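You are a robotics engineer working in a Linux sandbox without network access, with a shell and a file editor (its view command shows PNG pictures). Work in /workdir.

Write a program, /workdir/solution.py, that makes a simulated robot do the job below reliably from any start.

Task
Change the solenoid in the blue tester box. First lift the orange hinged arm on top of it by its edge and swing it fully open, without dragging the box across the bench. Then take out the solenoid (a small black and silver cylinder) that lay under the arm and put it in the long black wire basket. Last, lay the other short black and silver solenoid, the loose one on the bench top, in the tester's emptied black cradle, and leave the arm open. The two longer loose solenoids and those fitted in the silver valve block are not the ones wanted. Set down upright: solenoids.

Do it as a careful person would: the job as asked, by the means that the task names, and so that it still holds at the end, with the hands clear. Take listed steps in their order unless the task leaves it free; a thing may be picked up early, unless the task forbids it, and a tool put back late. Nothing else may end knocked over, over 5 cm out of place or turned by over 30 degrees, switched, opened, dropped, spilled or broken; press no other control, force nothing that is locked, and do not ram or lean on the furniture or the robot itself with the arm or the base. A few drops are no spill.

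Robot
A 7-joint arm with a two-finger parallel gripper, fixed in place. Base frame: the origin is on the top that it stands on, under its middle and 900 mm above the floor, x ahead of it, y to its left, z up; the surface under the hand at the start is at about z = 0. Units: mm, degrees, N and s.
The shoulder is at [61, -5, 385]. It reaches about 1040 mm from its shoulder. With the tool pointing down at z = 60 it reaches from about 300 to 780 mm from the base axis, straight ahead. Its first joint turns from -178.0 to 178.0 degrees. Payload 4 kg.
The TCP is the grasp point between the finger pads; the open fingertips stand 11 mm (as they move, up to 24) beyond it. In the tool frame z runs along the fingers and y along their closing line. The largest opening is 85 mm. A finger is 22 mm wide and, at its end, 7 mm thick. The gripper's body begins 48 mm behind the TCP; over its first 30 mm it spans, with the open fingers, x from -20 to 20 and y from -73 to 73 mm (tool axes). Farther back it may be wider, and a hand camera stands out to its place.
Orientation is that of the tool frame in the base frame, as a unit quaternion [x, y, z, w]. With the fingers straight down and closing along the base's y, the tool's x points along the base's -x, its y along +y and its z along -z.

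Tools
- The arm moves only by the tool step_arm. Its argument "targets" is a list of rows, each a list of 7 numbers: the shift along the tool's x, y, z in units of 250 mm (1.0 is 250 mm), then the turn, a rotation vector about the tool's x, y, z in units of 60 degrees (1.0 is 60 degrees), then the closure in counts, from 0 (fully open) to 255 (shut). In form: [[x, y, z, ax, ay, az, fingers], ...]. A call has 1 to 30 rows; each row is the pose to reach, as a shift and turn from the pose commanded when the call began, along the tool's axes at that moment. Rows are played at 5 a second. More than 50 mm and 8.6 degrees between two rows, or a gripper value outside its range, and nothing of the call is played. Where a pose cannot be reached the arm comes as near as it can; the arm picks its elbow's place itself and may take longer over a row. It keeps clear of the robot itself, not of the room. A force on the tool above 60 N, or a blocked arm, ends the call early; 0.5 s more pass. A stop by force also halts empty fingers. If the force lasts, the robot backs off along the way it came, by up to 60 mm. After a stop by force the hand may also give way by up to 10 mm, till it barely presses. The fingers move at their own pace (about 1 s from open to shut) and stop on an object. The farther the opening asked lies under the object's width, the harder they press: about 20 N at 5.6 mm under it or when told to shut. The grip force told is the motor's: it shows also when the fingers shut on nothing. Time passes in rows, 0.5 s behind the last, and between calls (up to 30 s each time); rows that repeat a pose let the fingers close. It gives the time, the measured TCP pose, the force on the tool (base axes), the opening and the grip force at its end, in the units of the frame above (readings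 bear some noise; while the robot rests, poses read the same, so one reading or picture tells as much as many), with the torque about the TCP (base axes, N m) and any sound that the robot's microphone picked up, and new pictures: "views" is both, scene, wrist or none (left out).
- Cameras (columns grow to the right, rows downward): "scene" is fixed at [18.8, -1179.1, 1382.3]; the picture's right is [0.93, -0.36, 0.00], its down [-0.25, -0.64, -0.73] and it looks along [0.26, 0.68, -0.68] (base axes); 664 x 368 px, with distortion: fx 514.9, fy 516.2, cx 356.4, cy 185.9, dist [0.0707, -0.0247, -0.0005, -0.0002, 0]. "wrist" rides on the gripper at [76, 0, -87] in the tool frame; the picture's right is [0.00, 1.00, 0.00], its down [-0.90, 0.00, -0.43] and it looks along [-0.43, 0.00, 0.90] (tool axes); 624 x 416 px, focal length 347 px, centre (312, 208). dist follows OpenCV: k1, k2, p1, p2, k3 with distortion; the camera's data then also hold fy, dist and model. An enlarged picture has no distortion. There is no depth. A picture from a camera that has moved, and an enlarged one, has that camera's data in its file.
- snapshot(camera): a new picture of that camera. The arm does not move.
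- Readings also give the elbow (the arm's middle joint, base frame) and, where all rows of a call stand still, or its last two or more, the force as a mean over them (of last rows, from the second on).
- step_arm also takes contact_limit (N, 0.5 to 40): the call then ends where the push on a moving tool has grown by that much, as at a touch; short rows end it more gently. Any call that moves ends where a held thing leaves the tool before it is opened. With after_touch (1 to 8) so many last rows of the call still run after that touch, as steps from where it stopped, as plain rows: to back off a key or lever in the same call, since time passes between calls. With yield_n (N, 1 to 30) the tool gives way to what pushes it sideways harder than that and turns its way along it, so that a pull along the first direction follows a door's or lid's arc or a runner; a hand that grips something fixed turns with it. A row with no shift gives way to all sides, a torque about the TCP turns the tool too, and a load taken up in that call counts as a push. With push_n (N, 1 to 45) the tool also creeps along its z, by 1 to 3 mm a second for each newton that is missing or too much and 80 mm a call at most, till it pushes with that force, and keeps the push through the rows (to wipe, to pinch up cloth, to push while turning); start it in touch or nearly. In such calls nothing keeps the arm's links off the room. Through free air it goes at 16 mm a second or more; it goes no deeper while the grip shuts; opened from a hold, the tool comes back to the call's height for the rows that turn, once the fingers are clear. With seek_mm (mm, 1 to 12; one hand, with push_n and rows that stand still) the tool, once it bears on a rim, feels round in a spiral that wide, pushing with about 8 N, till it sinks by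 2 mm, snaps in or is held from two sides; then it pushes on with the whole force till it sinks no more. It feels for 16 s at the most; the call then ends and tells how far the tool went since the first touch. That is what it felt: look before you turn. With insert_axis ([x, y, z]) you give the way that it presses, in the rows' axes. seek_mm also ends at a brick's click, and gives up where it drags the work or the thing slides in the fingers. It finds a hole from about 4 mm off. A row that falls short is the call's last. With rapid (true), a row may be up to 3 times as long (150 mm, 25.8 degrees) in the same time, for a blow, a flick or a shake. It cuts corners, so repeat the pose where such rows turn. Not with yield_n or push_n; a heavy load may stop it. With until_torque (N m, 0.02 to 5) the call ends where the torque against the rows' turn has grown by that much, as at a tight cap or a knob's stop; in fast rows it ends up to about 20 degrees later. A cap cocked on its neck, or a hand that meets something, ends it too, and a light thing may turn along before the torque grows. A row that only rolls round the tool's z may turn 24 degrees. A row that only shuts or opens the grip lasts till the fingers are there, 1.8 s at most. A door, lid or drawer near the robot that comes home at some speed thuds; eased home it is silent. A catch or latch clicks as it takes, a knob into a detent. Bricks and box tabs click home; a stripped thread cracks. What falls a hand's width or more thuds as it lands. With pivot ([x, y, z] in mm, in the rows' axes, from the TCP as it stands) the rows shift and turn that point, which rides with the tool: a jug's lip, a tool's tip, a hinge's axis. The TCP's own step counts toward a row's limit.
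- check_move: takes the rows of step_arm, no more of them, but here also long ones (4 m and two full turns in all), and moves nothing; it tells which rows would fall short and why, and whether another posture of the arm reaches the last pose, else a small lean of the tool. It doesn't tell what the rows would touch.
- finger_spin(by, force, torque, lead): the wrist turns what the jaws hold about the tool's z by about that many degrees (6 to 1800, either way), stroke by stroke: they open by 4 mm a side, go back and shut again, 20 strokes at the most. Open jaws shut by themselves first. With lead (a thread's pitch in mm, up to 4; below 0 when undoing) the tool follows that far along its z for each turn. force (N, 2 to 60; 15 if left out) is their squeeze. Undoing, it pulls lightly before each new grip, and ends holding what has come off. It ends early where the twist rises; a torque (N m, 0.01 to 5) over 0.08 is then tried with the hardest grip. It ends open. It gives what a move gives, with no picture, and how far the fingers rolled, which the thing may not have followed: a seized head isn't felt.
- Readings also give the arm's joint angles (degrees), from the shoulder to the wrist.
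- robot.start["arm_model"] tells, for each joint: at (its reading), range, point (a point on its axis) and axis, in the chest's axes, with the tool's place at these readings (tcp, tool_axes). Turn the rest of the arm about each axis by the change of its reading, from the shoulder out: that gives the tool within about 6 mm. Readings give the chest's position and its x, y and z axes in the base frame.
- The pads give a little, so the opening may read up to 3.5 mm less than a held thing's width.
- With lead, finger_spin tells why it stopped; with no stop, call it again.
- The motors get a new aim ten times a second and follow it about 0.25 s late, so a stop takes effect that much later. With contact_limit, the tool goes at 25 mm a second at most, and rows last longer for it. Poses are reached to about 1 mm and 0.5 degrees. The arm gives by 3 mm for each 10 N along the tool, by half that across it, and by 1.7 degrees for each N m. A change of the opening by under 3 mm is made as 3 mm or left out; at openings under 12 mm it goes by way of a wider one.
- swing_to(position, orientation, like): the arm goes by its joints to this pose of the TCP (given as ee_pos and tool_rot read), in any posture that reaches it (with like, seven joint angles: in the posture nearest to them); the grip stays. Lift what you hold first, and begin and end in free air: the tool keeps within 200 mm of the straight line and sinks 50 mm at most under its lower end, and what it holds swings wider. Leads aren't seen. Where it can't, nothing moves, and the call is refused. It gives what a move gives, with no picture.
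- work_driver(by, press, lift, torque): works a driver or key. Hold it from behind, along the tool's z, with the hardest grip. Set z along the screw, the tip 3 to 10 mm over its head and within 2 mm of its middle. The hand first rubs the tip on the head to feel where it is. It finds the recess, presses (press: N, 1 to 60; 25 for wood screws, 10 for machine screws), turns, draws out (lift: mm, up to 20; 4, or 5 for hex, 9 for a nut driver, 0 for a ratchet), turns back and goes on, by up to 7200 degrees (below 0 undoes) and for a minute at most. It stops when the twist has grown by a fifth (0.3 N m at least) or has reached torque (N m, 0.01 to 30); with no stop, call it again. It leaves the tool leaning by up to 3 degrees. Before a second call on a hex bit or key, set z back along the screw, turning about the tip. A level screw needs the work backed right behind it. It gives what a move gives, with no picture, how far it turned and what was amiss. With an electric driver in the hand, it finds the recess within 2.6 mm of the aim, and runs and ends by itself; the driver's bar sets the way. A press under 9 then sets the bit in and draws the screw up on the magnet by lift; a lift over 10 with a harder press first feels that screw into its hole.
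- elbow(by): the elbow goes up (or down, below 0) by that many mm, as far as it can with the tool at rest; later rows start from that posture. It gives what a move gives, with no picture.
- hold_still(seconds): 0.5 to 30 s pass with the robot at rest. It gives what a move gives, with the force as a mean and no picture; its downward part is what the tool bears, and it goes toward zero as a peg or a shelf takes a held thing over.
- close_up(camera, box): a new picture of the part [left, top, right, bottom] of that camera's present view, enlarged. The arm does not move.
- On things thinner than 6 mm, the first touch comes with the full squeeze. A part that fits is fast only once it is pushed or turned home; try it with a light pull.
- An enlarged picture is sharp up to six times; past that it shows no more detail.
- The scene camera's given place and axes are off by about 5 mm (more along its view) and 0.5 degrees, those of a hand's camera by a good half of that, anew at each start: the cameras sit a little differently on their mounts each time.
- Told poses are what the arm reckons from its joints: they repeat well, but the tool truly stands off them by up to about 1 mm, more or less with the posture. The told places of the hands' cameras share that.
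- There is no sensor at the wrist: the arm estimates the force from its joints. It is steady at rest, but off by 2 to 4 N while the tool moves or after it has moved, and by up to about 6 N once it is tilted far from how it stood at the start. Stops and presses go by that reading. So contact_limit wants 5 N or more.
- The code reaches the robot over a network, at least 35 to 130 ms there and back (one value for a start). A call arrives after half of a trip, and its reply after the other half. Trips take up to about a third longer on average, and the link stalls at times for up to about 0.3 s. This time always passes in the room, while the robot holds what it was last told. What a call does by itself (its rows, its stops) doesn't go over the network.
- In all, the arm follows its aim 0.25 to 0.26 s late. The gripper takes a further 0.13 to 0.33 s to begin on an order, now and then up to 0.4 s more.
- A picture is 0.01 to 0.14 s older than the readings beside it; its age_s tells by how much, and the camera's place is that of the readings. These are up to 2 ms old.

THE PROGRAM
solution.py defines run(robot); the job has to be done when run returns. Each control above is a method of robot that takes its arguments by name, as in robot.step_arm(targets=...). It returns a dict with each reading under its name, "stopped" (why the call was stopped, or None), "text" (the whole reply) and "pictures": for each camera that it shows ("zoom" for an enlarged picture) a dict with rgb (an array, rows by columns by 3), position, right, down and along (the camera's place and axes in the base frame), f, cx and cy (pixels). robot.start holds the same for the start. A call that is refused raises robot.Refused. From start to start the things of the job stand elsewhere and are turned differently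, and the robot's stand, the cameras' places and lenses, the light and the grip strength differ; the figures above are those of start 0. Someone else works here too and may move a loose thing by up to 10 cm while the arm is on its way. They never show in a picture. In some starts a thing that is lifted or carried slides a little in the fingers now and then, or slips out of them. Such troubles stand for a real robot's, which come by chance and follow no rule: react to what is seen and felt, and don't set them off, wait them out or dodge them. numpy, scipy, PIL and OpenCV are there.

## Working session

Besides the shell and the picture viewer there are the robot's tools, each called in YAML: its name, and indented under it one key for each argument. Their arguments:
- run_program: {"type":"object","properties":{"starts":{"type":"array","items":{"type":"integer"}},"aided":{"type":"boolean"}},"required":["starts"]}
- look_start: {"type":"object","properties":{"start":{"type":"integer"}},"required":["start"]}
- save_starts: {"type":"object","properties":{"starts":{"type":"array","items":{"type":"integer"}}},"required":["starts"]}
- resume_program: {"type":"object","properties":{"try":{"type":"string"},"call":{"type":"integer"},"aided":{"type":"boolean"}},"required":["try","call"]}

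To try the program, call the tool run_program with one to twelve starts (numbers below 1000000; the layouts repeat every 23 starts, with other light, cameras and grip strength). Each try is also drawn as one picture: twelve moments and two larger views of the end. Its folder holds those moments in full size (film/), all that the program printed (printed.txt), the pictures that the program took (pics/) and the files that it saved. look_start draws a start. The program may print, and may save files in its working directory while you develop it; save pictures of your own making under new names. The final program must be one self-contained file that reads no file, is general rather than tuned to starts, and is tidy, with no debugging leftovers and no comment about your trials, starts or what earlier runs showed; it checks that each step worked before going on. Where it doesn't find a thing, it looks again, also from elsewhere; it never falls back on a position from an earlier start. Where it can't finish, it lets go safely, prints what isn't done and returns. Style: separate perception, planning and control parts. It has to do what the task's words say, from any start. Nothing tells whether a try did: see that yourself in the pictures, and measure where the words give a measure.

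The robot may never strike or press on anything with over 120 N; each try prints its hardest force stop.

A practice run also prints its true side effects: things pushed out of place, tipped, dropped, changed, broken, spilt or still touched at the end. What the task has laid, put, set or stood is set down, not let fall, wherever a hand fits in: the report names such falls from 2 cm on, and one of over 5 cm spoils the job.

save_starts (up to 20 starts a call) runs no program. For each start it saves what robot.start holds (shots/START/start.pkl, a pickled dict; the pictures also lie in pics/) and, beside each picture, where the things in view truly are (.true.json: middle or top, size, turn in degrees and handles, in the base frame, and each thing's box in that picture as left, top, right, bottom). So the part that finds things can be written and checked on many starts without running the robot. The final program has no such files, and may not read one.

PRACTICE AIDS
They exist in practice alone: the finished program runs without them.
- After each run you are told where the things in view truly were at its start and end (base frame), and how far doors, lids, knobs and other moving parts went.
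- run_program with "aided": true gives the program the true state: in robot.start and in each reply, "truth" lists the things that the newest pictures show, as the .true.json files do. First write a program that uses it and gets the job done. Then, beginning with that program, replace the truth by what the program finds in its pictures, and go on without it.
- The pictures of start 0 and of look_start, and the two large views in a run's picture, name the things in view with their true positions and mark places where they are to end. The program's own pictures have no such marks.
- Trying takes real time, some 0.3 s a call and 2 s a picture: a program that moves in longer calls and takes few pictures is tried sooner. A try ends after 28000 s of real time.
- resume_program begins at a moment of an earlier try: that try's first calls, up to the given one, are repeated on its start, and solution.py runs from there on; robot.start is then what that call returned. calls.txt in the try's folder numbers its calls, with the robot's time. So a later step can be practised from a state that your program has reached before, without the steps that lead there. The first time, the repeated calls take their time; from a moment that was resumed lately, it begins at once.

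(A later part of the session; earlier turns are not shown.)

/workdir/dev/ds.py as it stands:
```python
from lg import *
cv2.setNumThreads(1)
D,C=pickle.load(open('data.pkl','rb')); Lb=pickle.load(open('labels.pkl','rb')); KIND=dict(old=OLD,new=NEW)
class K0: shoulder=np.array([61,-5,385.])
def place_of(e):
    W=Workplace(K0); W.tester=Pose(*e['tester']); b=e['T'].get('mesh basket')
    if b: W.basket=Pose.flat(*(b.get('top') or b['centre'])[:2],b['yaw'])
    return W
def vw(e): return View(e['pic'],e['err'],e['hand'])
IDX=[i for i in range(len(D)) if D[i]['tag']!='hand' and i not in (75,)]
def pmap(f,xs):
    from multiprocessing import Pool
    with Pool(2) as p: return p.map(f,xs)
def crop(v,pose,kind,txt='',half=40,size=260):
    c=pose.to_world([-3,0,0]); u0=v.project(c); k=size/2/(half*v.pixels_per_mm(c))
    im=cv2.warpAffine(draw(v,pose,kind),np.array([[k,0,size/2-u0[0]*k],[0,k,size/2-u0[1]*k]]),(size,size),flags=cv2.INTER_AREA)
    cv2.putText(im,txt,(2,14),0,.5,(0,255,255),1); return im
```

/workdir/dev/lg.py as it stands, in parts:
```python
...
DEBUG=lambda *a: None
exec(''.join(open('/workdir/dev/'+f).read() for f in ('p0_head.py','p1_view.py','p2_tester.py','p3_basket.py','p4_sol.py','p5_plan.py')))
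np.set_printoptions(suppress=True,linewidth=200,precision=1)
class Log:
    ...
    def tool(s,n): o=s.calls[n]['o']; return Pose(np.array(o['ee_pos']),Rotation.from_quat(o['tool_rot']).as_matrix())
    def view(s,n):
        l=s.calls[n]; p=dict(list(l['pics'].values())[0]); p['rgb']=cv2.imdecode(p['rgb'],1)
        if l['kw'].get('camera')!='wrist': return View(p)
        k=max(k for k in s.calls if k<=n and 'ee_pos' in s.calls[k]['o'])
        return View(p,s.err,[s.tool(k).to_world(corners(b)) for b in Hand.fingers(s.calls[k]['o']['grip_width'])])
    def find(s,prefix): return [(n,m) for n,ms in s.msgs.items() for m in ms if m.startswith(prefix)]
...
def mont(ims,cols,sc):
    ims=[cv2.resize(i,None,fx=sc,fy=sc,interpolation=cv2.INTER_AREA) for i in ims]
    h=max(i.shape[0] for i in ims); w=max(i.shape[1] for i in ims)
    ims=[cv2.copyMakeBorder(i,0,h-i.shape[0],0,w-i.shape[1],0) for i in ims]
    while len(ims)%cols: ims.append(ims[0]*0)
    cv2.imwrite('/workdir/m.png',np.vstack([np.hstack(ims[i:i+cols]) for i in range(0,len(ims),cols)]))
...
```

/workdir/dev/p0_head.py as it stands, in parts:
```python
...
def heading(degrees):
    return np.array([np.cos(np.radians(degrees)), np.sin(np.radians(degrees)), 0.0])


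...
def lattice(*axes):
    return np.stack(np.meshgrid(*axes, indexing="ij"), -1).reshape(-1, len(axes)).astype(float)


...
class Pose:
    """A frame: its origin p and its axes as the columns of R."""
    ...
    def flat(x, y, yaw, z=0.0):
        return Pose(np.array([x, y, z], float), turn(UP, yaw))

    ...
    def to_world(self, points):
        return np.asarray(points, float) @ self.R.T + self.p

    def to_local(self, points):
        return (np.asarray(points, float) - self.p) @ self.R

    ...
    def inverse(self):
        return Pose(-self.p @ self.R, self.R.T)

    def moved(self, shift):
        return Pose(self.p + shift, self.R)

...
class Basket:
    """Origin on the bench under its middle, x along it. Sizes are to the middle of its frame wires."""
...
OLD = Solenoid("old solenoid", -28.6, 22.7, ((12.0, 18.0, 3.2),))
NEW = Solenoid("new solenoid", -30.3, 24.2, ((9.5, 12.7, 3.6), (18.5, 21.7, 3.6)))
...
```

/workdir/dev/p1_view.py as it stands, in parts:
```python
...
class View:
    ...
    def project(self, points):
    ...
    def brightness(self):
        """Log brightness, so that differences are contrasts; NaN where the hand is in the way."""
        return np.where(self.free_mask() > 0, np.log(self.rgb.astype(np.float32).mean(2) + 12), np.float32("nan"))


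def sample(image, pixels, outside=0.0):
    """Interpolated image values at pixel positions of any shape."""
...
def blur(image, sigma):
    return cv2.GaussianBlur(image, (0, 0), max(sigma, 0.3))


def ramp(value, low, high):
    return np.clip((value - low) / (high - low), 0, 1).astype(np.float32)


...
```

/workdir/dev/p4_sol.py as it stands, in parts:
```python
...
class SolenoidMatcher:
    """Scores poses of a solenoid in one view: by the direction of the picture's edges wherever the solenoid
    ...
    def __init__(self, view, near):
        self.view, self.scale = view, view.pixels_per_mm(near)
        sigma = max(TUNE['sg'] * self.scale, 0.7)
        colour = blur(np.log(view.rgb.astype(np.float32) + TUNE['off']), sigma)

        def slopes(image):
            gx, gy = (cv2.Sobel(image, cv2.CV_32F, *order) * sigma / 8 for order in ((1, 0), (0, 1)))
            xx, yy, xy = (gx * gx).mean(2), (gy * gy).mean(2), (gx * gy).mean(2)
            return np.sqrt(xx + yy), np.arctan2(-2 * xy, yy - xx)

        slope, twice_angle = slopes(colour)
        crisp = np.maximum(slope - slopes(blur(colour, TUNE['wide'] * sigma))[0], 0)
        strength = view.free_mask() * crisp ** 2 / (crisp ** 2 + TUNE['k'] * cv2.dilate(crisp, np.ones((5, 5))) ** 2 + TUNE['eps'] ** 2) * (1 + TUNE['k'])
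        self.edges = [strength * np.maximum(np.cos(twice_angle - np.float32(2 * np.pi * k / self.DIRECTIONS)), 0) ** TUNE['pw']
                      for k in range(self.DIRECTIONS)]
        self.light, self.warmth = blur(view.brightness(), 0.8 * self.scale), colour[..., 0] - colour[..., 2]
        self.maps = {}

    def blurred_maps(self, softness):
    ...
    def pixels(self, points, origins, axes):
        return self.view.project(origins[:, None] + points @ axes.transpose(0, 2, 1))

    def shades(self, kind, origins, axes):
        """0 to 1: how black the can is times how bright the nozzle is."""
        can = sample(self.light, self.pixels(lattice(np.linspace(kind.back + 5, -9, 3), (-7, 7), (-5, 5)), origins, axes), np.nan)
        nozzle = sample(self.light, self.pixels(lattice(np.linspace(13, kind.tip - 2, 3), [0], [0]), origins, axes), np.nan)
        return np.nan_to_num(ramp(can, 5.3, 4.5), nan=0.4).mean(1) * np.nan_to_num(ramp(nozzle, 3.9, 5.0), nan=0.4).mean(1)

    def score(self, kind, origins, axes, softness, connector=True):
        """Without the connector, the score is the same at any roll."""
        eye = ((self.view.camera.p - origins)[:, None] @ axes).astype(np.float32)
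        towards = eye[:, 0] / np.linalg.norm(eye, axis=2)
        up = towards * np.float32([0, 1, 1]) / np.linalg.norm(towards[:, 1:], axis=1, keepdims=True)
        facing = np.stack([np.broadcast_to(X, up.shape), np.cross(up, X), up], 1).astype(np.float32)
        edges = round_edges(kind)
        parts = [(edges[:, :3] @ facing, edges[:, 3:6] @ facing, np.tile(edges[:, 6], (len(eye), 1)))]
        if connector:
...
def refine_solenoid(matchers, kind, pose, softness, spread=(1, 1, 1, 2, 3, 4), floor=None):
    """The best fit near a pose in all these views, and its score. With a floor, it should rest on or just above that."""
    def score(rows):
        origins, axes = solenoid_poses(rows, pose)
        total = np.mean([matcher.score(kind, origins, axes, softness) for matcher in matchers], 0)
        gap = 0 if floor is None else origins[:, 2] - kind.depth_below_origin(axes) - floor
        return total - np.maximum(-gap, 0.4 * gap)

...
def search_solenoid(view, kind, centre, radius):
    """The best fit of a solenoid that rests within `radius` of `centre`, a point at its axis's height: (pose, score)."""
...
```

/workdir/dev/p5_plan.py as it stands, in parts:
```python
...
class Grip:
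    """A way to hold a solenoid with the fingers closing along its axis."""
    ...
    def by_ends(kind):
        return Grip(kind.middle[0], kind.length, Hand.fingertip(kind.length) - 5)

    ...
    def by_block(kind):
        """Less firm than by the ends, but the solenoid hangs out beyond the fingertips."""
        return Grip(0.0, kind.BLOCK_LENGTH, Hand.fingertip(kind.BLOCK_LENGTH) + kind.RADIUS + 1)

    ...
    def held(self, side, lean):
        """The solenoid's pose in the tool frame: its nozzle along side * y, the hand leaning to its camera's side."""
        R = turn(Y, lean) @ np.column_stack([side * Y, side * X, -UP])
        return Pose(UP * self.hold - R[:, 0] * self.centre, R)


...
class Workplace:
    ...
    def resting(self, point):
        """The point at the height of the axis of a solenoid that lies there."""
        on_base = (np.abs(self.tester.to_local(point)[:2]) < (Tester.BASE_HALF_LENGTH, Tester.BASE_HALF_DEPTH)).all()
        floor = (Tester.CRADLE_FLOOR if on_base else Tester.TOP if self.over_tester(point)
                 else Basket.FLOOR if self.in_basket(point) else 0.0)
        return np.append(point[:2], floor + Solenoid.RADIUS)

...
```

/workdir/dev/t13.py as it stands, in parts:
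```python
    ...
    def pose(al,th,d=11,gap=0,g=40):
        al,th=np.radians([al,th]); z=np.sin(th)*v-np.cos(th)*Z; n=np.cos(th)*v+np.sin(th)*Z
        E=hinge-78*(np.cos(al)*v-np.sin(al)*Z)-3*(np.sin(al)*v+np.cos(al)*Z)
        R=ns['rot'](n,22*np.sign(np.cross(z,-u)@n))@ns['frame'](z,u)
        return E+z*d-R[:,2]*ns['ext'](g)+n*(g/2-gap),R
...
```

View /workdir/m.png

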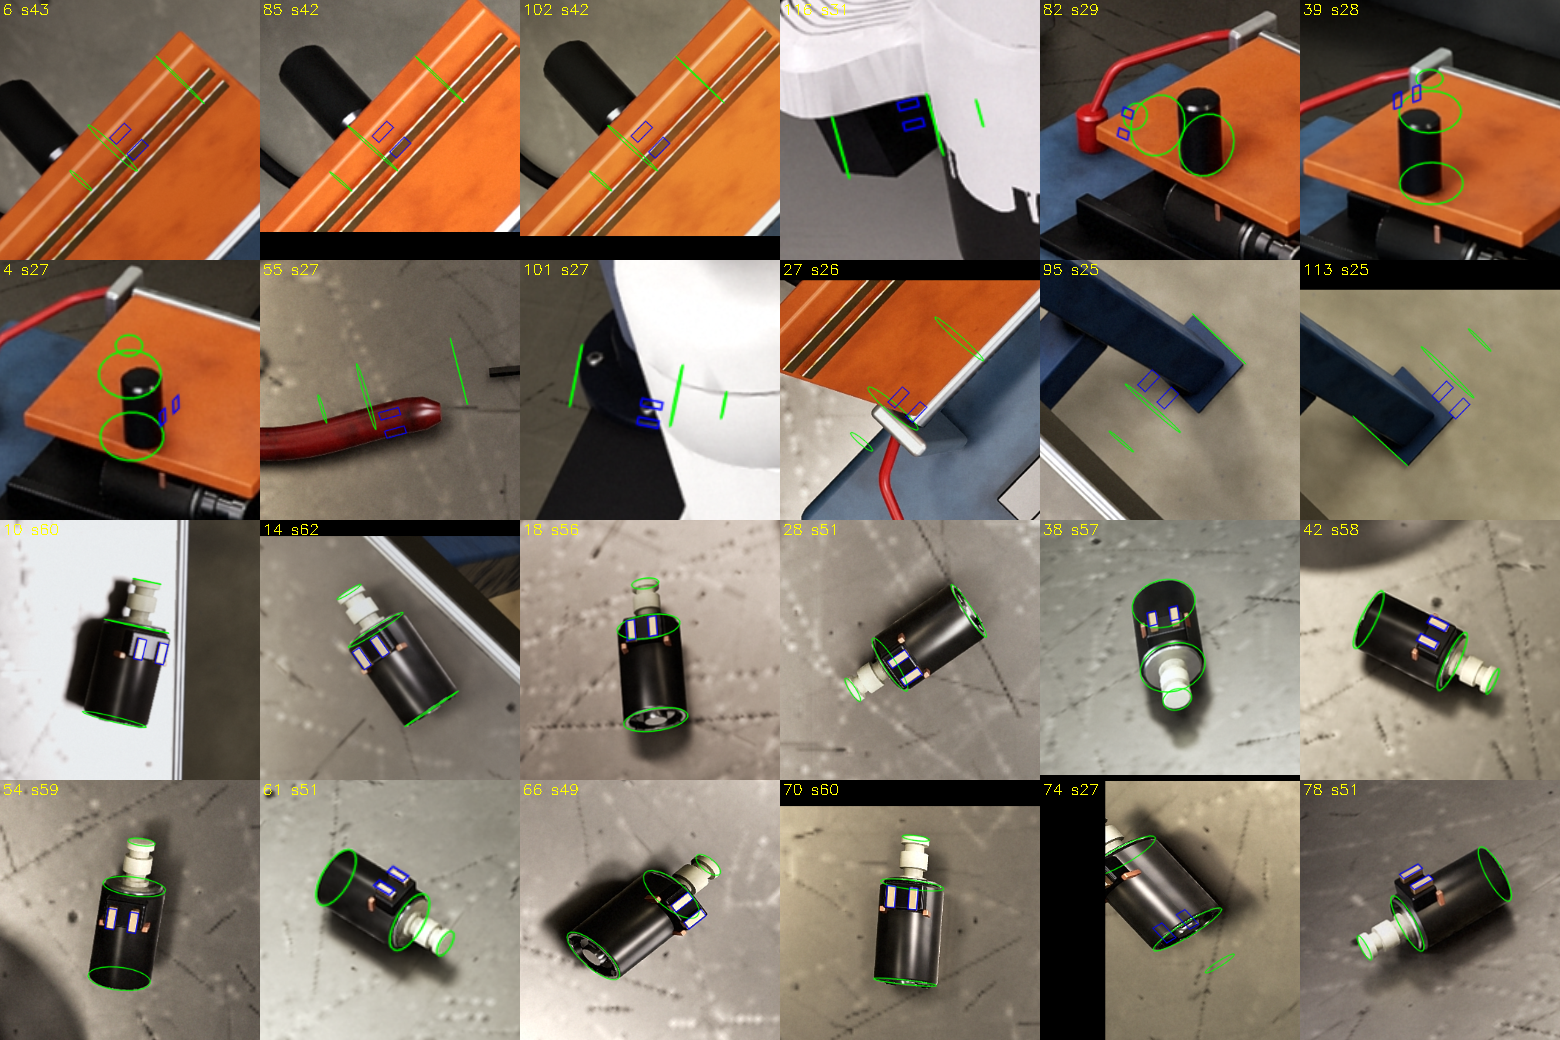

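```bash
cd /workdir/dev; python - <<'EOF'
s=open('p4_sol.py').read()
a=s.index("    def shades("); b=s.index("    def score(")
s=s[:a]+'''    def shades(self, kind, origins, axes):
        """How black the can is times how bright the nozzle is (0 to 1), less any colour that they show."""
        can = self.pixels(lattice(np.linspace(kind.back + 5, -9, 3), (-7, 7), (-5, 5)), origins, axes)
        nozzle = self.pixels(lattice(np.linspace(13, kind.tip - 2, 3), [0], [0]), origins, axes)
        share = lambda pixels, low, high: np.nan_to_num(ramp(sample(self.light, pixels, np.nan), low, high), nan=0.4).mean(1)
        return (share(can, 5.3, 4.5) * share(nozzle, 3.9, 5.0)
                - 0.7 * (sample(self.paint, can).mean(1) + sample(self.paint, nozzle).mean(1)))

'''+s[b:]
s=s.replace("        self.maps = {}\n","        self.paint, self.maps = ramp(np.abs(blur(self.warmth, self.scale) - 0.05), 0.3, 0.6), {}\n")
open('p4_sol.py','w').write(s)
EOF
cat > t27.py <<'EOF'
from ds import *
def f(i):
    e=D[i]; p=Pose(*Lb[i][3:5]); W=place_of(e); k=KIND[e['kind']]; v=vw(e); other=OLD if k is NEW else NEW
    m=SolenoidMatcher(v,p.p); q,s=refine_solenoid([m],k,p,.4); o,so=refine_solenoid([m],other,refine_solenoid([m],other,q,.7)[0],.4)
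    c=W.resting(p.p+heading(i*137)*62); n,sn=search_solenoid(v,k,c,20)
    return s,so,sn,None if n is None else (n.p,n.R),0 if n is None else np.linalg.norm((n.p-p.p)[:2])
if __name__=='__main__':
    R=pmap(f,IDX); A=np.array([r[:3] for r in R]); print('true',np.percentile(A[:,0],[0,2,5,10,25,50,100]),'true-other',np.percentile(A[:,0]-A[:,1],[0,2,5,10,25,50,100]),'neg',np.percentile(A[:,2],[50,75,90,95,100]))
    print([(IDX[k],D[IDX[k]]['kind'],round(A[k,0]),round(A[k,1])) for k in np.argsort(A[:,0]-A[:,1])[:14]])
    o=[k for k in np.argsort(-A[:,2])[:12]]
    mont([crop(vw(D[IDX[k]]),Pose(*R[k][3]),KIND[D[IDX[k]]['kind']],f'{IDX[k]} s{A[k,2]:.0f}',50) for k in o]+[crop(vw(D[IDX[k]]),Pose(*Lb[IDX[k]][3:5]),KIND[D[IDX[k]]['kind']],f'{IDX[k]} s{A[k,0]:.0f}',50) for k in np.argsort(A[:,0])[:6]],6,1)
EOF
export OMP_NUM_THREADS=1 OPENBLAS_NUM_THREADS=1; time timeout 550 python t27.py
```

```text
true [22.  31.  37.2 38.6 44.  49.5 64.3] true-other [-23.7   1.3   3.    4.    5.8   8.6  15.9] neg [17.3 20.7 24.2 25.9 31. ]
[(4, 'old', 25, 49), (20, 'new', 22, 21), (97, 'new', 40, 39), (118, 'old', 27, 26), (63, 'old', 36, 34), (98, 'new', 41, 38), (142, 'old', 46, 43), (18, 'old', 44, 41), (103, 'old', 45, 41), (10, 'old', 58, 54), (57, 'old', 45, 42), (16, 'old', 38, 34), (7, 'old', 41, 37), (65, 'old', 41, 37)]
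real	1m43.486s
user	3m13.876s
sys	0m6.501s
```

View /workdir/m.png

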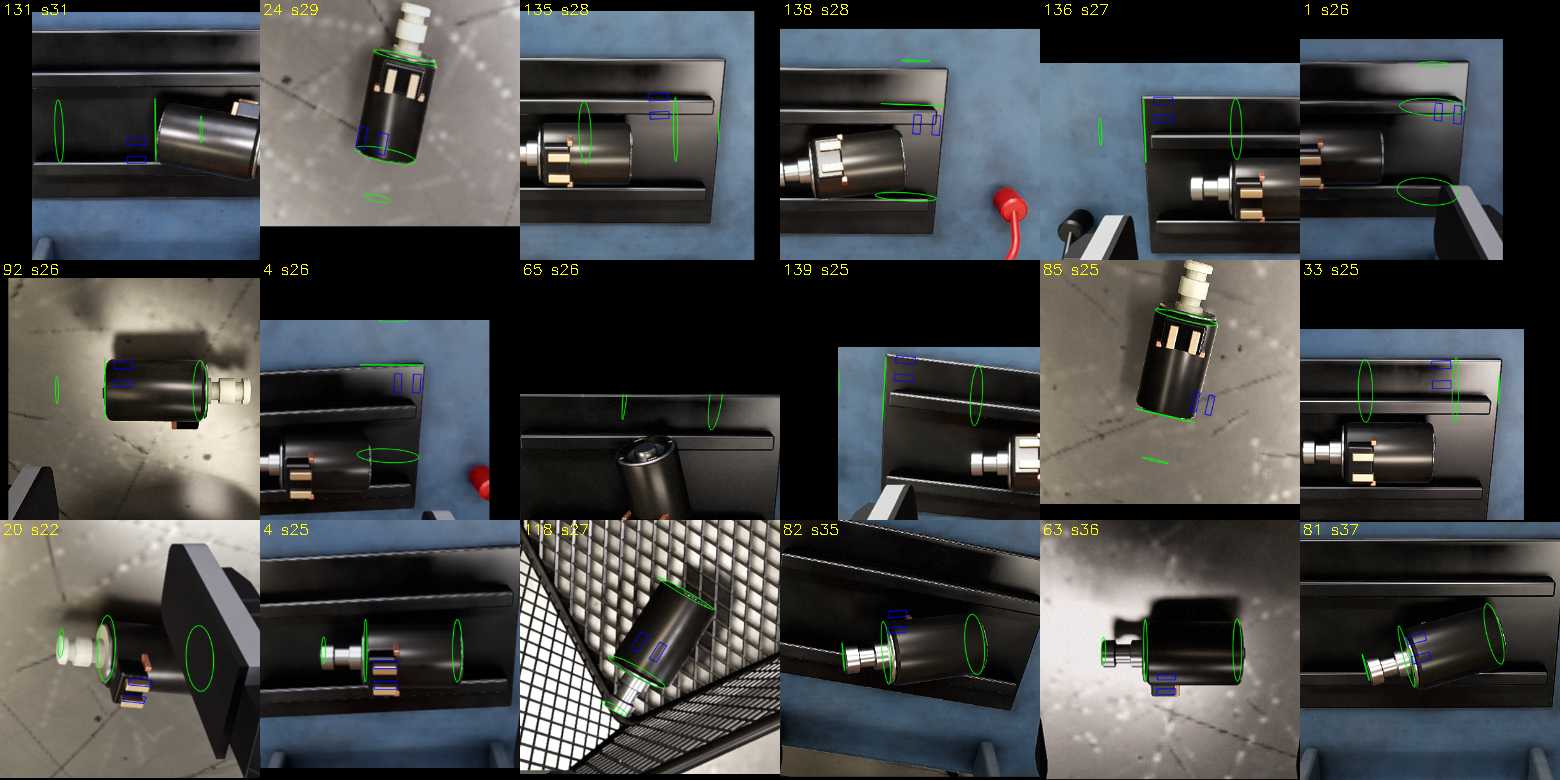

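```bash
cd /workdir/dev; cat > t28.py <<'EOF'
from ds import *
H=[i for i in range(len(D)) if D[i]['tag']=='hand']
def f(i):
    e=D[i]; k=KIND[e['kind']]; v=vw(e); p=Pose(*Lb[i][:2]); m=SolenoidMatcher(v,p.p)
    L=Log(e['run']); n=max(c for c in L.calls if c<=e['n'] and 'ee_pos' in L.calls[c]['o']); tool=L.tool(n); w=L.calls[n]['o']['grip_width']
    g=Grip.by_ends(k) if w>30 else Grip.by_block(k); loc=tool.inverse()*p; side=np.sign(loc.R[1,0])
    lean=np.degrees(np.arctan2(-loc.R[0,2],-loc.R[2,2])); h=tool*g.held(side,lean)
    q,s=refine_solenoid([m],k,h,.9,(1,2.5,3,3,5,10)); q,s=refine_solenoid([m],k,q,.4)
    return q.p,q.R,s,w,lean,tool.to_local(q.p)-tool.to_local(h.p),Rotation.from_matrix(h.R.T@q.R).as_rotvec(degrees=True),tool.to_local(p.p)-tool.to_local(h.p)
if __name__=='__main__':
    R=pmap(f,H)
    for i,r in zip(H,R): print(i,D[i]['run'][9:],D[i]['kind'],f's{r[2]:.0f} w{r[3]:.1f} lean{r[4]:.0f}',r[5],r[6],'true',r[7])
    o=np.argsort([r[2] for r in R])[[0,1,2,3,4,5,10,20,25,30,40,45]]
    mont([crop(vw(D[H[k]]),Pose(*R[k][:2]),KIND[D[H[k]]['kind']],f'{H[k]} s{R[k][2]:.0f}',40) for k in o],6,1)
EOF
export OMP_NUM_THREADS=1 OPENBLAS_NUM_THREADS=1; time timeout 550 python t28.py
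```

```text
2 24 old s51 w50.9 lean-9 [-0.8 -0.4 -0.8] [ 0.9 -1.2  0.4] true [-0.9 -0.7 -0.4]
5 24 old s47 w50.9 lean0 [-0.7 -0.1 -2.3] [ 0.  -1.3  0.3] true [-2.4 -0.2 -0.5]
8 24 old s30 w50.9 lean-48 [ 5.6 -0.2  1.5] [-4.3  0.4  1.3] true [-2.5 -1.9 11.7]
11 24 old s57 w50.9 lean34 [ 0.9  0.1 -0.1] [ 1.6 -2.1 -3.7] true [0.7 0.  0.1]
14 24 old s58 w50.9 lean-111 [-3.7  0.   0. ] [-2.  -0.7  3.3] true [-4.8 -0.2  1.6]
17 24 old s21 w50.9 lean108 [0.7 0.8 1.2] [12.7 -3.5 -2.9] true [ 2.6  1.6 -1.8]
23 24 new s51 w54.0 lean-1 [-0.9  0.8 -0.7] [ 0.5 -0.1  0.5] true [-1.   0.9 -0.7]
26 24 new s52 w54.0 lean0 [-0.2  1.1 -0.9] [-0.3 -0.   0.3] true [-0.3  1.2 -0.7]
29 24 new s27 w54.0 lean-48 [-2.1  0.7  5.2] [-1.4 -4.7 -0.4] true [-2.4  0.9  5.6]
35 25 old s53 w50.9 lean0 [ 1.6 -0.2 -1.7] [ 0.8 -2.5 -1.1] true [ 0.5 -0.3 -0.5]
39 25 new s52 w54.1 lean-10 [ 1.  -0.7 -1.5] [-0.8 -0.7  0.5] true [ 0.4 -0.5 -0.6]
42 25 new s45 w54.1 lean0 [-0.7 -0.6 -1.1] [-0.6 -0.1  0. ] true [-1.  -0.4 -0.7]
45 25 new s43 w54.1 lean11 [-2.3 -0.6 -0.7] [-0.8 -0.3 -0.7] true [-2.  -0.4 -1. ]
48 25 new s44 w54.1 lean1 [-1.  -0.4 -0.9] [-0.3  0.   0.2] true [-1.1 -0.3 -0.8]
51 25 new s31 w54.1 lean10 [ 0.5  0.4 -1. ] [-5.4  0.1  4.1] true [ 1.4  0.3 -0.5]
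55 28 old s46 w50.8 lean-10 [-1.3 -0.6 -0.7] [ 0.5 -0.1  0.2] true [-0.6 -0.8 -1.5]
58 28 old s45 w51.1 lean-32 [-1.8 -0.6 -1.5] [-1.1 -1.   0. ] true [-4.3 -1.5  1.1]
61 28 old s45 w50.8 lean31 [ 3.  -0.4 -2.2] [-0.8 -0.5  1.4] true [ 3.2 -1.  -2.7]
64 28 old s25 w50.8 lean108 [1.6 0.3 0.6] [-8.5  3.1 -2.9] true [ 3.1  0.8 -2. ]
68 28 new s44 w53.9 lean-9 [-0.8  1.3 -1.3] [-0.   0.2  0.2] true [-0.9  1.2 -1.3]
71 28 new s52 w53.9 lean11 [ 0.3  0.2 -2. ] [-0.4  0.7 -1.2] true [ 0.2  0.4 -1.9]
74 28 new s45 w53.9 lean-61 [-3.1  0.1 -2.3] [0.7 0.7 0.3] true [-4.   0.4 -1.1]
77 28 new s46 w53.9 lean47 [ 1.4  0.5 -1. ] [ 0.1 -0.4 -4.8] true [ 2.   0.8 -2. ]
80 32 old s50 w50.7 lean0 [ 1.1  1.  -2.5] [ 0.  -0.7  0.4] true [ 1.5  1.1 -3.1]
83 32 old s38 w52.9 lean-177 [-0.5  0.2 -1.5] [ 1.1 17.6  1.4] true [-2.1  0.1  0.5]
87 32 new s49 w54.0 lean10 [-1.  -0.  -1.2] [-0.8 -2.5 -3. ] true [-0.7  0.7 -1.7]
90 32 new s51 w54.0 lean31 [ 1.2 -0.3 -1.9] [-0.2  0.3 -1.8] true [ 1.3 -0.  -2.1]
93 32 new s31 w54.0 lean128 [ 2.3  1.1 -0.7] [-12.5  -1.9  -0.7] true [ 3.   1.6 -1.8]
96 32 new s31 w55.9 lean157 [ 1.2  1.3 -1.9] [ 8.8 10.1  8.2] true [ 2.7  1.1 -3.9]
102 35 old s42 w50.7 lean12 [ 1.4  0.5 -1. ] [ 0.8 -0.6  0.2] true [ 1.1  0.3 -0.5]
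105 35 old s35 w50.7 lean94 [ 0.8 -0.5 -0.3] [-2.7  1.7  2.6] true [ 1.7 -0.6 -1.7]
108 35 old s47 w50.7 lean-60 [-1.8  0.4  0.6] [ 0.7 -1.9 -1.8] true [-3.8  0.7  2.9]
111 35 old s47 w50.7 lean-61 [-2.6 -0.2 -1.4] [ 0.5 -1.5 -0.4] true [-3.7 -0.3 -0.1]
114 35 old s35 w50.7 lean-40 [-1.6  0.4 -1.7] [10.5  0.6 -0.5] true [-2.   0.3 -1.3]
117 35 old s36 w51.1 lean99 [ 1.5 -0.9  2. ] [ 2.8 -0.7 -0.3] true [ 2.7 -0.6  0.1]
121 35 new s51 w54.0 lean22 [-0.5  0.9  0.2] [-0.5 -0.6  0.1] true [-0.3  1.1 -0.2]
124 35 new s36 w54.0 lean93 [ 1.9 -0.3 -0.7] [0.1 2.1 3.1] true [ 1.9 -0.4 -0.7]
127 35 new s52 w54.0 lean-112 [-3.7 -0.2 -2.2] [ 1.3 -1.  -2.8] true [-3.9 -0.1 -2. ]
130 35 new s39 w55.9 lean-174 [-0.5  0.8 -2. ] [ 3.1 13.5  3.6] true [ 0.3  0.9 -2.9]
133 35 new s39 w55.9 lean-135 [-1.4  0.5 -2.4] [-2.3 10.7 -6.8] true [-2.   0.7 -1.7]
137 38 old s52 w50.8 lean-9 [-0.5 -0.4 -1.4] [ 0.5 -0.4  0.1] true [-1.5 -1.   0.1]
140 38 old s46 w50.8 lean-41 [-3.4 -0.6  1.4] [ 0.3 -2.4  0.8] true [-3.2 -0.5  1.1]
143 38 old s40 w50.8 lean108 [ 1.9 -0.2 -1.8] [1.  0.  0.1] true [ 1.7  0.2 -1.5]
146 38 old s38 w50.8 lean109 [ 1.7 -0.6 -0.9] [ 1.4  1.8 -1.1] true [ 1.8 -0.8 -1.3]
149 38 old s42 w50.8 lean106 [ 3.1 -0.5 -2.6] [-0.3  1.4 -2. ] true [ 2.5 -0.7 -1.8]
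152 38 old s45 w50.8 lean75 [ 2.9 -0.3  0.6] [-0.4  1.2  4.4] true [ 1.8 -0.3  2.1]
156 38 new s47 w53.9 lean12 [-0.3 -0.3  0.1] [1.2 0.7 0.5] true [-1.1 -0.9  1.3]
159 38 new s52 w53.9 lean-19 [-1.3 -0.2 -2.2] [ 0.3  0.5 -0.5] true [-2.4 -0.9 -0.7]
162 38 new s34 w53.9 lean108 [ 2.2 -0.6 -1.9] [-0.   2.1 -1.5] true [ 1.7 -0.8 -1. ]
165 38 new s49 w53.9 lean-99 [-4.3 -1.  -1.1] [ 0.3 -0.3  0. ] true [-4.3 -0.9 -1. ]
168 38 new s56 w53.9 lean-102 [-4.8 -0.8 -1.9] [-1.  -1.   1.9] true [-5.3 -0.9 -1.1]
172 45 old s41 w50.9 lean12 [ 0.4  0.  -1.6] [ 1.6 -3.  -2.7] true [ 0.1  0.4 -0.8]
175 45 old s50 w50.9 lean-10 [-1.3 -0.1  0.2] [ 0.6 -3.9 -1.7] true [-1.   0.3 -0. ]
179 45 new s47 w54.0 lean11 [-0.7  0.6 -1.6] [-7.4  0.4 -0.7] true [-0.7  0.8 -1.5]
real	0m10.539s
user	0m17.697s
sys	0m1.609s
```

View /workdir/m.png

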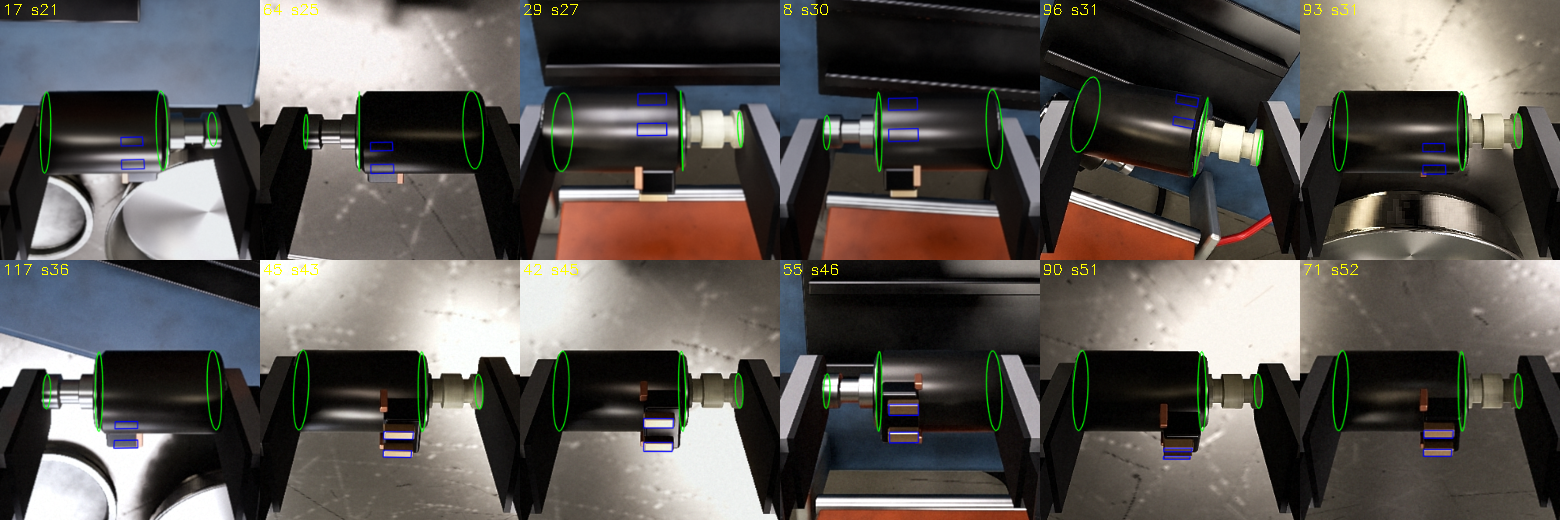

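```bash
cd /workdir; ls runs | tr '\n' ' '; grep -H -B2 "^rim" runs/*/debug.txt | head -40; cat runs/013_start1/debug.txt | head -70
```

```text
003_start4 004_start4 005_start4 006_start7 007_start1 007_start2 007_start3 007_start4 008_start1 008_start2 008_start3 008_start4 009_start21 009_start22 009_start6 009_start8 010_start0 011_start10 011_start11 011_start12 011_start5 011_start7 011_start9 012_start10 012_start12 012_start7 013_start0 013_start1 013_start3 014_start24 014_start25 014_start27 014_start28 014_start32 014_start35 014_start38 014_start45 runs/013_start0/debug.txt-   truth spare [749.0 -43.0 178.0] -7.00 tilt 1 [163.0 194.0]
runs/013_start0/debug.txt-  #39 t=None snapshot wrist
runs/013_start0/debug.txt:rim 0.50 0.18
--
runs/013_start0/debug.txt-   truth spare [749.0 -43.0 177.0] -7.00 tilt 1 [161.0 193.0]
runs/013_start0/debug.txt-  #46 t=None snapshot wrist
runs/013_start0/debug.txt:rim 0.00 0.19
--
runs/013_start0/debug.txt-   truth spare [749.0 -44.0 177.0] -7.00 tilt 0 [162.0 193.0]
runs/013_start0/debug.txt-  #52 t=None snapshot wrist
runs/013_start0/debug.txt:rim 0.50 0.18
--
runs/013_start0/debug.txt-   truth spare [741.0 -44.0 172.0] -7.00 tilt 1 [156.0 188.0]
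runs/013_start0/debug.txt-  #102 t=None snapshot wrist
runs/013_start0/debug.txt:rim 0.50 0.18
--
runs/013_start1/debug.txt-   truth spare [796.0 23.0 178.0] -59.0 tilt 0 [162.0 193.0]
runs/013_start1/debug.txt-  #37 t=None snapshot wrist
runs/013_start1/debug.txt:rim 1.50 0.45
   truth spare [515.0 51.0 94.0] -45.0 tilt 0 [79.0 110.0]
   truth lock- [219.0 -417.0 16.0] -57.0 tilt 0 [0.0 31.0]
  #1 t=None snapshot scene
  #3 t=None snapshot wrist
  #5 t=None close_up wrist
  #7 t=None close_up wrist
  #9 t=None close_up wrist
tester [509.7 57.7] -44.5 [-1.5 4.5 -10.1 -0.1 0.3 0.0] 0.13
  #12 t=None snapshot wrist
arm 1.00 0.94
  #22 t=None snapshot wrist
arm 109.0 0.79
  #23 t=None snapshot scene
  #25 t=None snapshot wrist
basket fit [867.5 -74.6 0.0] 123.8 0.74 0.67
  #28 t=None close_up wrist
fit wrist old 35 [516.2 48.7 91.0] -39.7 -7.00 5.46
set-down 51.2 [-89.5 -12.9 -0.1 -0.4 4.1] 6.76 7.44
  #31 t=None close_up wrist
fit wrist old 12 [517.7 50.5 91.0] -45.8 0.00 7.08
grip 51.3 32.5
   truth spare [515.0 51.0 144.0] -45.0 tilt 1 [129.0 160.0]
set-down 51.2 [-100.0 -4.5 -2.8 -0.1 4.2] 6.79 7.41
   truth spare [796.0 23.0 178.0] -59.0 tilt 0 [162.0 193.0]
  #37 t=None snapshot wrist
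rim 1.50 0.45
  #38 t=None close_up wrist
in hand [0.0 2.2 -2.1] [0.0 -2.4 0.0] 5.35
   truth spare [798.0 23.0 177.0] -59.0 tilt 0 [162.0 193.0]
   truth spare [808.0 5.0 83.0] -59.0 tilt 0 [67.0 98.0]
   truth spare [808.0 7.0 28.0] -58.0 tilt 0 [12.0 43.0]
basket short 0.81 6.79 [-1.0 0.6 -1.3]
   truth spare [809.0 8.0 20.0] -59.0 tilt 0 [4.0 35.0]
  #48 t=None close_up wrist
fit wrist old 35 [809.2 6.9 17.0] -59.2 -1.00 6.05
  #50 t=None snapshot scene
  #51 t=None close_up scene
fit scene new 24 [617.5 -562.0 12.0] -107.5 11.0 2.51
  #52 t=None close_up scene
fit scene new 24 [676.0 -346.5 12.0] -161.5 -11.0 2.37
  #53 t=None close_up scene
fit scene new 24 [223.5 -416.2 12.0] -57.3 2.00 6.69
  #56 t=None close_up wrist
fit wrist new 35 [221.8 -418.8 12.0] -56.3 -1.00 6.38
  #60 t=None close_up wrist
fit wrist new 12 [221.8 -417.5 12.0] -58.0 1.00 6.61
grip 54.0 34.2
   truth lock- [218.0 -416.0 65.0] -58.0 tilt 1 [49.0 81.0]
   truth lock- [510.0 -46.0 238.0] -47.0 tilt 1 [222.0 253.0]
   truth lock- [509.0 56.0 185.0] -44.0 tilt 1 [169.0 200.0]
  #67 t=None close_up wrist
refit [-0.3 0.0] -0.20 0.54
  #68 t=None close_up wrist
in hand [-0.0 0.7 -1.0] [-0.3 -0.1 -0.0] 5.56
   truth lock- [509.0 56.0 113.0] -44.0 tilt 0 [97.0 129.0]
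   truth lock- [508.0 56.0 95.0] -44.0 tilt 0 [79.0 110.0]
  #77 t=None close_up wrist
fit wrist new 35 [509.9 54.3 91.0] -39.0 -6.00 5.86
  #79 t=None snapshot wrist
arm 109.0 0.82
```

```bash
cd /workdir/dev; python lg.py 2 1.2 013_start0:39,102 013_start1:37,25
```

```text
(no output)
```

View /workdir/m.png

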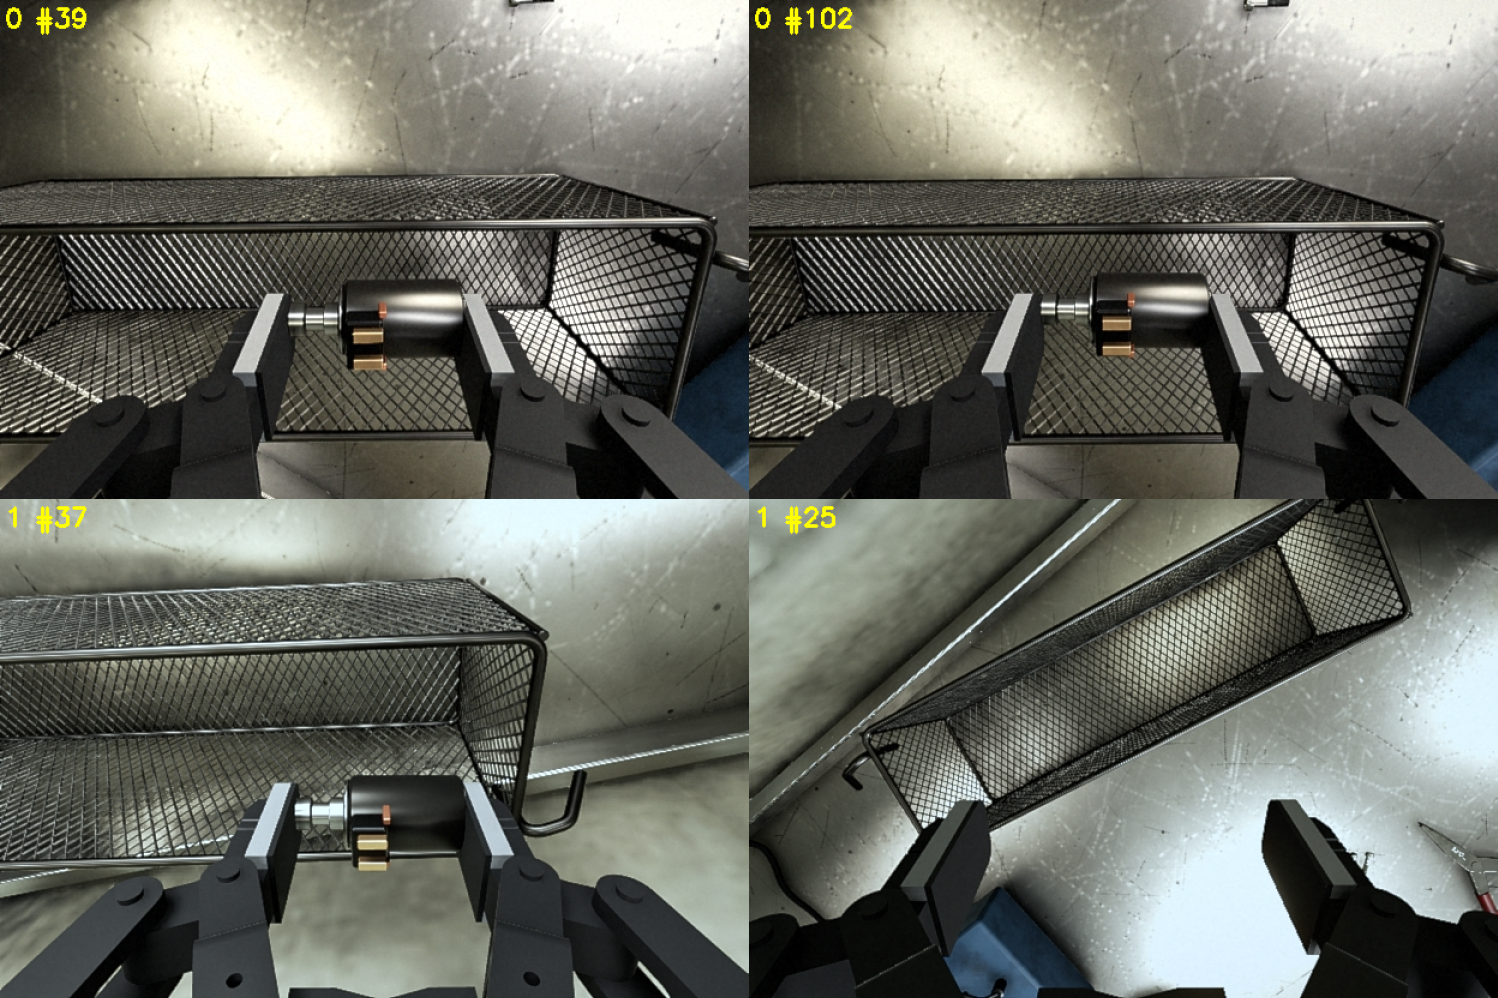

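```bash
cd /workdir/dev; cat > t29.py <<'EOF'
from lg import *
np.set_printoptions(precision=2)
def resp(view, light, pose, half_gap, half_length, reach):
    shifts = np.arange(-reach - 8, reach + 8.1, 0.5)
    band = np.where(np.abs(np.arange(-8, 8.1, 0.5)) <= 3, 1 / 13, -0.5 / 20)
    responses = []
    for z, side in itertools.product((Basket.RIM, Basket.FLOOR_RING), (-1, 1)):
        points = lattice(side * half_gap + shifts, np.linspace(-half_length, half_length, 120), [z])[:, [1, 0, 2]]
        steps = np.gradient(sample(light, view.project(pose.to_world(points)), np.nan).reshape(len(shifts), 3, 40), axis=0)
        seen=np.isfinite(steps).sum(2)
        energy = np.sqrt(np.abs(np.nansum(steps,2)/np.maximum(seen,20))).mean(1)
        responses.append(np.convolve(energy, band, "valid"))
    return np.array(responses),shifts[16:-16]
for run,ns in (('013_start0',(39,46,52,102)),('013_start1',(37,))):
    L=Log(run)
    for n in ns:
        m=[m for k,m in L.find('basket fit') if k<n][-1].replace('[',' ').replace(']',' ').split(); b=Pose.flat(float(m[2]),float(m[3]),float(m[5]))
        v=L.view(n); t=L.tool(max(k for k in L.calls if k<=n and 'ee_pos' in L.calls[k]['o'])); al=b.to_local(t.p)[0]
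        r,sh=resp(v,v.brightness(),b.moved(b.R[:,0]*al),Basket.HALF_WIDTH,80,7)
        print(run,n,'side',np.sign(b.to_local(v.camera.p)[1]),'max',r.max(1),'at',sh[r.argmax(1)],'sum',r.sum(0).max(),sh[r.sum(0).argmax()])
        rng=np.random.default_rng(0); S=[]
        for k in range(200):
            d=rng.uniform(-100,100,2); 
            if abs(d[1])<10: continue
            bb=Pose.flat(*b.to_world([d[0],d[1],0])[:2],b.yaw+rng.choice([0,rng.uniform(-15,15)])); r,_=resp(v,v.brightness(),bb.moved(bb.R[:,0]*bb.to_local(t.p)[0]),Basket.HALF_WIDTH,80,7); S.append((r.sum(0).max(),(r[:2].sum(0)+.5*r[2:].sum(0)).max()))
        print('   moved',np.percentile(S,[50,90,97,100],axis=0).T)
EOF
python t29.py; grep -h "basket fit" ../runs/01[34]*/debug.txt
```

```text
013_start0 39 side 1.0 max [0.   0.45 0.16 0.22] at [-7.   0.  -4.   0.5] sum 0.7530957107651504 -0.5
   moved [[0.26 0.52 0.6  0.72]
 [0.19 0.35 0.5  0.59]]
013_start0 46 side -1.0 max [0.46 0.   0.23 0.15] at [ 0. -7.  0.  4.] sum 0.7691124302674757 0.0
   moved [[0.27 0.49 0.63 0.73]
 [0.19 0.33 0.48 0.59]]
013_start0 52 side 1.0 max [0.   0.44 0.16 0.21] at [-7.  -0.5 -3.5  0. ] sum 0.7330972526302731 -0.5
   moved [[0.26 0.52 0.61 0.72]
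 [0.2  0.35 0.5  0.59]]
013_start0 102 side 1.0 max [0.   0.45 0.2  0.2 ] at [-7.   0.  -6.  -0.5] sum 0.7313893713252402 -0.5
   moved [[0.27 0.54 0.62 0.7 ]
 [0.2  0.36 0.51 0.58]]
013_start1 37 side 1.0 max [0.28 0.42 0.32 0.2 ] at [-1.5  0.5 -2.5  1.5] sum 1.0609645754653199 0.0
   moved [[0.28 0.46 0.68 0.75]
 [0.19 0.35 0.5  0.6 ]]
basket fit [803.1 -19.5 0.0] 173.2 0.72 0.60
basket fit [802.7 -19.5 0.0] -6.80 0.63 0.76
basket fit [802.8 -19.4 0.0] 173.2 0.62 0.74
basket fit [802.8 -19.6 0.0] 173.2 0.64 0.76
basket fit [867.5 -74.6 0.0] 123.8 0.74 0.67
basket fit [985.3 -76.3 0.0] 149.0 0.71 0.07
basket fit [949.0 -54.6 0.0] 149.0 0.70 0.18
basket fit [868.3 -76.6 0.0] 123.6 0.59 0.40
basket fit [917.7 -75.6 0.0] 142.2 0.71 0.21
basket fit [957.0 -132.3 0.0] 149.4 0.52 0.06
basket fit [915.3 -107.8 0.0] 149.4 0.58 0.12
basket fit [915.3 -107.8 0.0] 149.4 0.59 0.12
basket fit [915.3 -107.8 0.0] -30.6 0.59 0.12
basket fit [743.0 21.4 0.0] 138.0 0.14 0.06
basket fit [694.3 102.9 0.0] 43.4 0.12 0.11
basket fit [914.9 -107.5 0.0] 149.4 0.58 0.11
basket fit [915.2 -107.8 0.0] 149.4 0.57 0.11
basket fit [915.3 -107.5 0.0] 149.4 0.57 0.11
basket fit [915.2 -107.8 0.0] -30.6 0.59 0.11
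basket fit [915.5 -107.9 0.0] 149.4 0.57 0.15
basket fit [915.2 -107.9 0.0] -30.4 0.56 0.14
basket fit [990.4 -152.1 0.0] 149.4 0.52 0.08
basket fit [990.1 -151.8 0.0] 149.4 0.52 0.08
basket fit [915.2 -107.2 0.0] 149.6 0.59 0.11
basket fit [915.1 -107.5 0.0] 149.4 0.58 0.11
basket fit [915.1 -107.1 0.0] 149.6 0.59 0.11
basket fit [915.1 -107.5 0.0] -30.6 0.59 0.11
basket fit [158.6 663.9 0.0] 159.0 0.08 0.03
basket fit [434.2 581.8 0.0] 157.0 0.11 0.08
basket fit [873.8 49.4 0.0] 137.4 0.64 0.65
basket fit [912.3 -106.7 0.0] 146.2 0.64 0.28
basket fit [833.7 -172.7 0.0] 120.8 0.63 0.65
basket fit [875.7 -100.5 0.0] 120.2 0.58 0.58
basket fit [777.0 473.0 0.0] 8.60 0.82 0.27
```

```bash
cd /workdir/dev; python - <<'EOF'
from lg import *
ims=[]
for run in ('013_start3','014_start25','014_start27','014_start32'):
    L=Log(run); n,m=L.find('basket fit')[0]; print(run,n,L.find('basket fit')[:3], [ (t.get('top') or t['centre'],t['yaw']) for t in [L.calls[n]['T']['mesh basket']]])
    v=L.view(n); t=L.calls[n]['T']['mesh basket']; b=Pose.flat(*(t.get('top') or t['centre'])[:2],t['yaw']); im=np.ascontiguousarray(v.rgb[:,:,::-1])
    for z in (3,139):
        for p in v.project(b.to_world(lattice((-180.5,180.5),(-48.5,48.5),[z]))): cv2.circle(im,tuple(int(x) for x in p),3,(0,255,0),1)
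    ims.append(im)
mont(ims,2,1.2)
EOF
```

```text
013_start3 27 [(27, 'basket fit [985.3 -76.3 0.0] 149.0 0.71 0.07'), (27, 'basket fit [949.0 -54.6 0.0] 149.0 0.70 0.18')] [([952.0, -55.0, 72.0], 149.0)]
014_start25 30 [(30, 'basket fit [917.7 -75.6 0.0] 142.2 0.71 0.21')] [([920.0, -75.0, 72.0], -38.0)]
014_start27 30 [(30, 'basket fit [957.0 -132.3 0.0] 149.4 0.52 0.06'), (30, 'basket fit [915.3 -107.8 0.0] 149.4 0.58 0.12'), (32, 'basket fit [915.3 -107.8 0.0] 149.4 0.59 0.12')] [([916.0, -106.0, 72.0], -30.0)]
014_start32 31 [(31, 'basket fit [912.3 -106.7 0.0] 146.2 0.64 0.28')] [([914.0, -107.0, 72.0], 147.0)]
```

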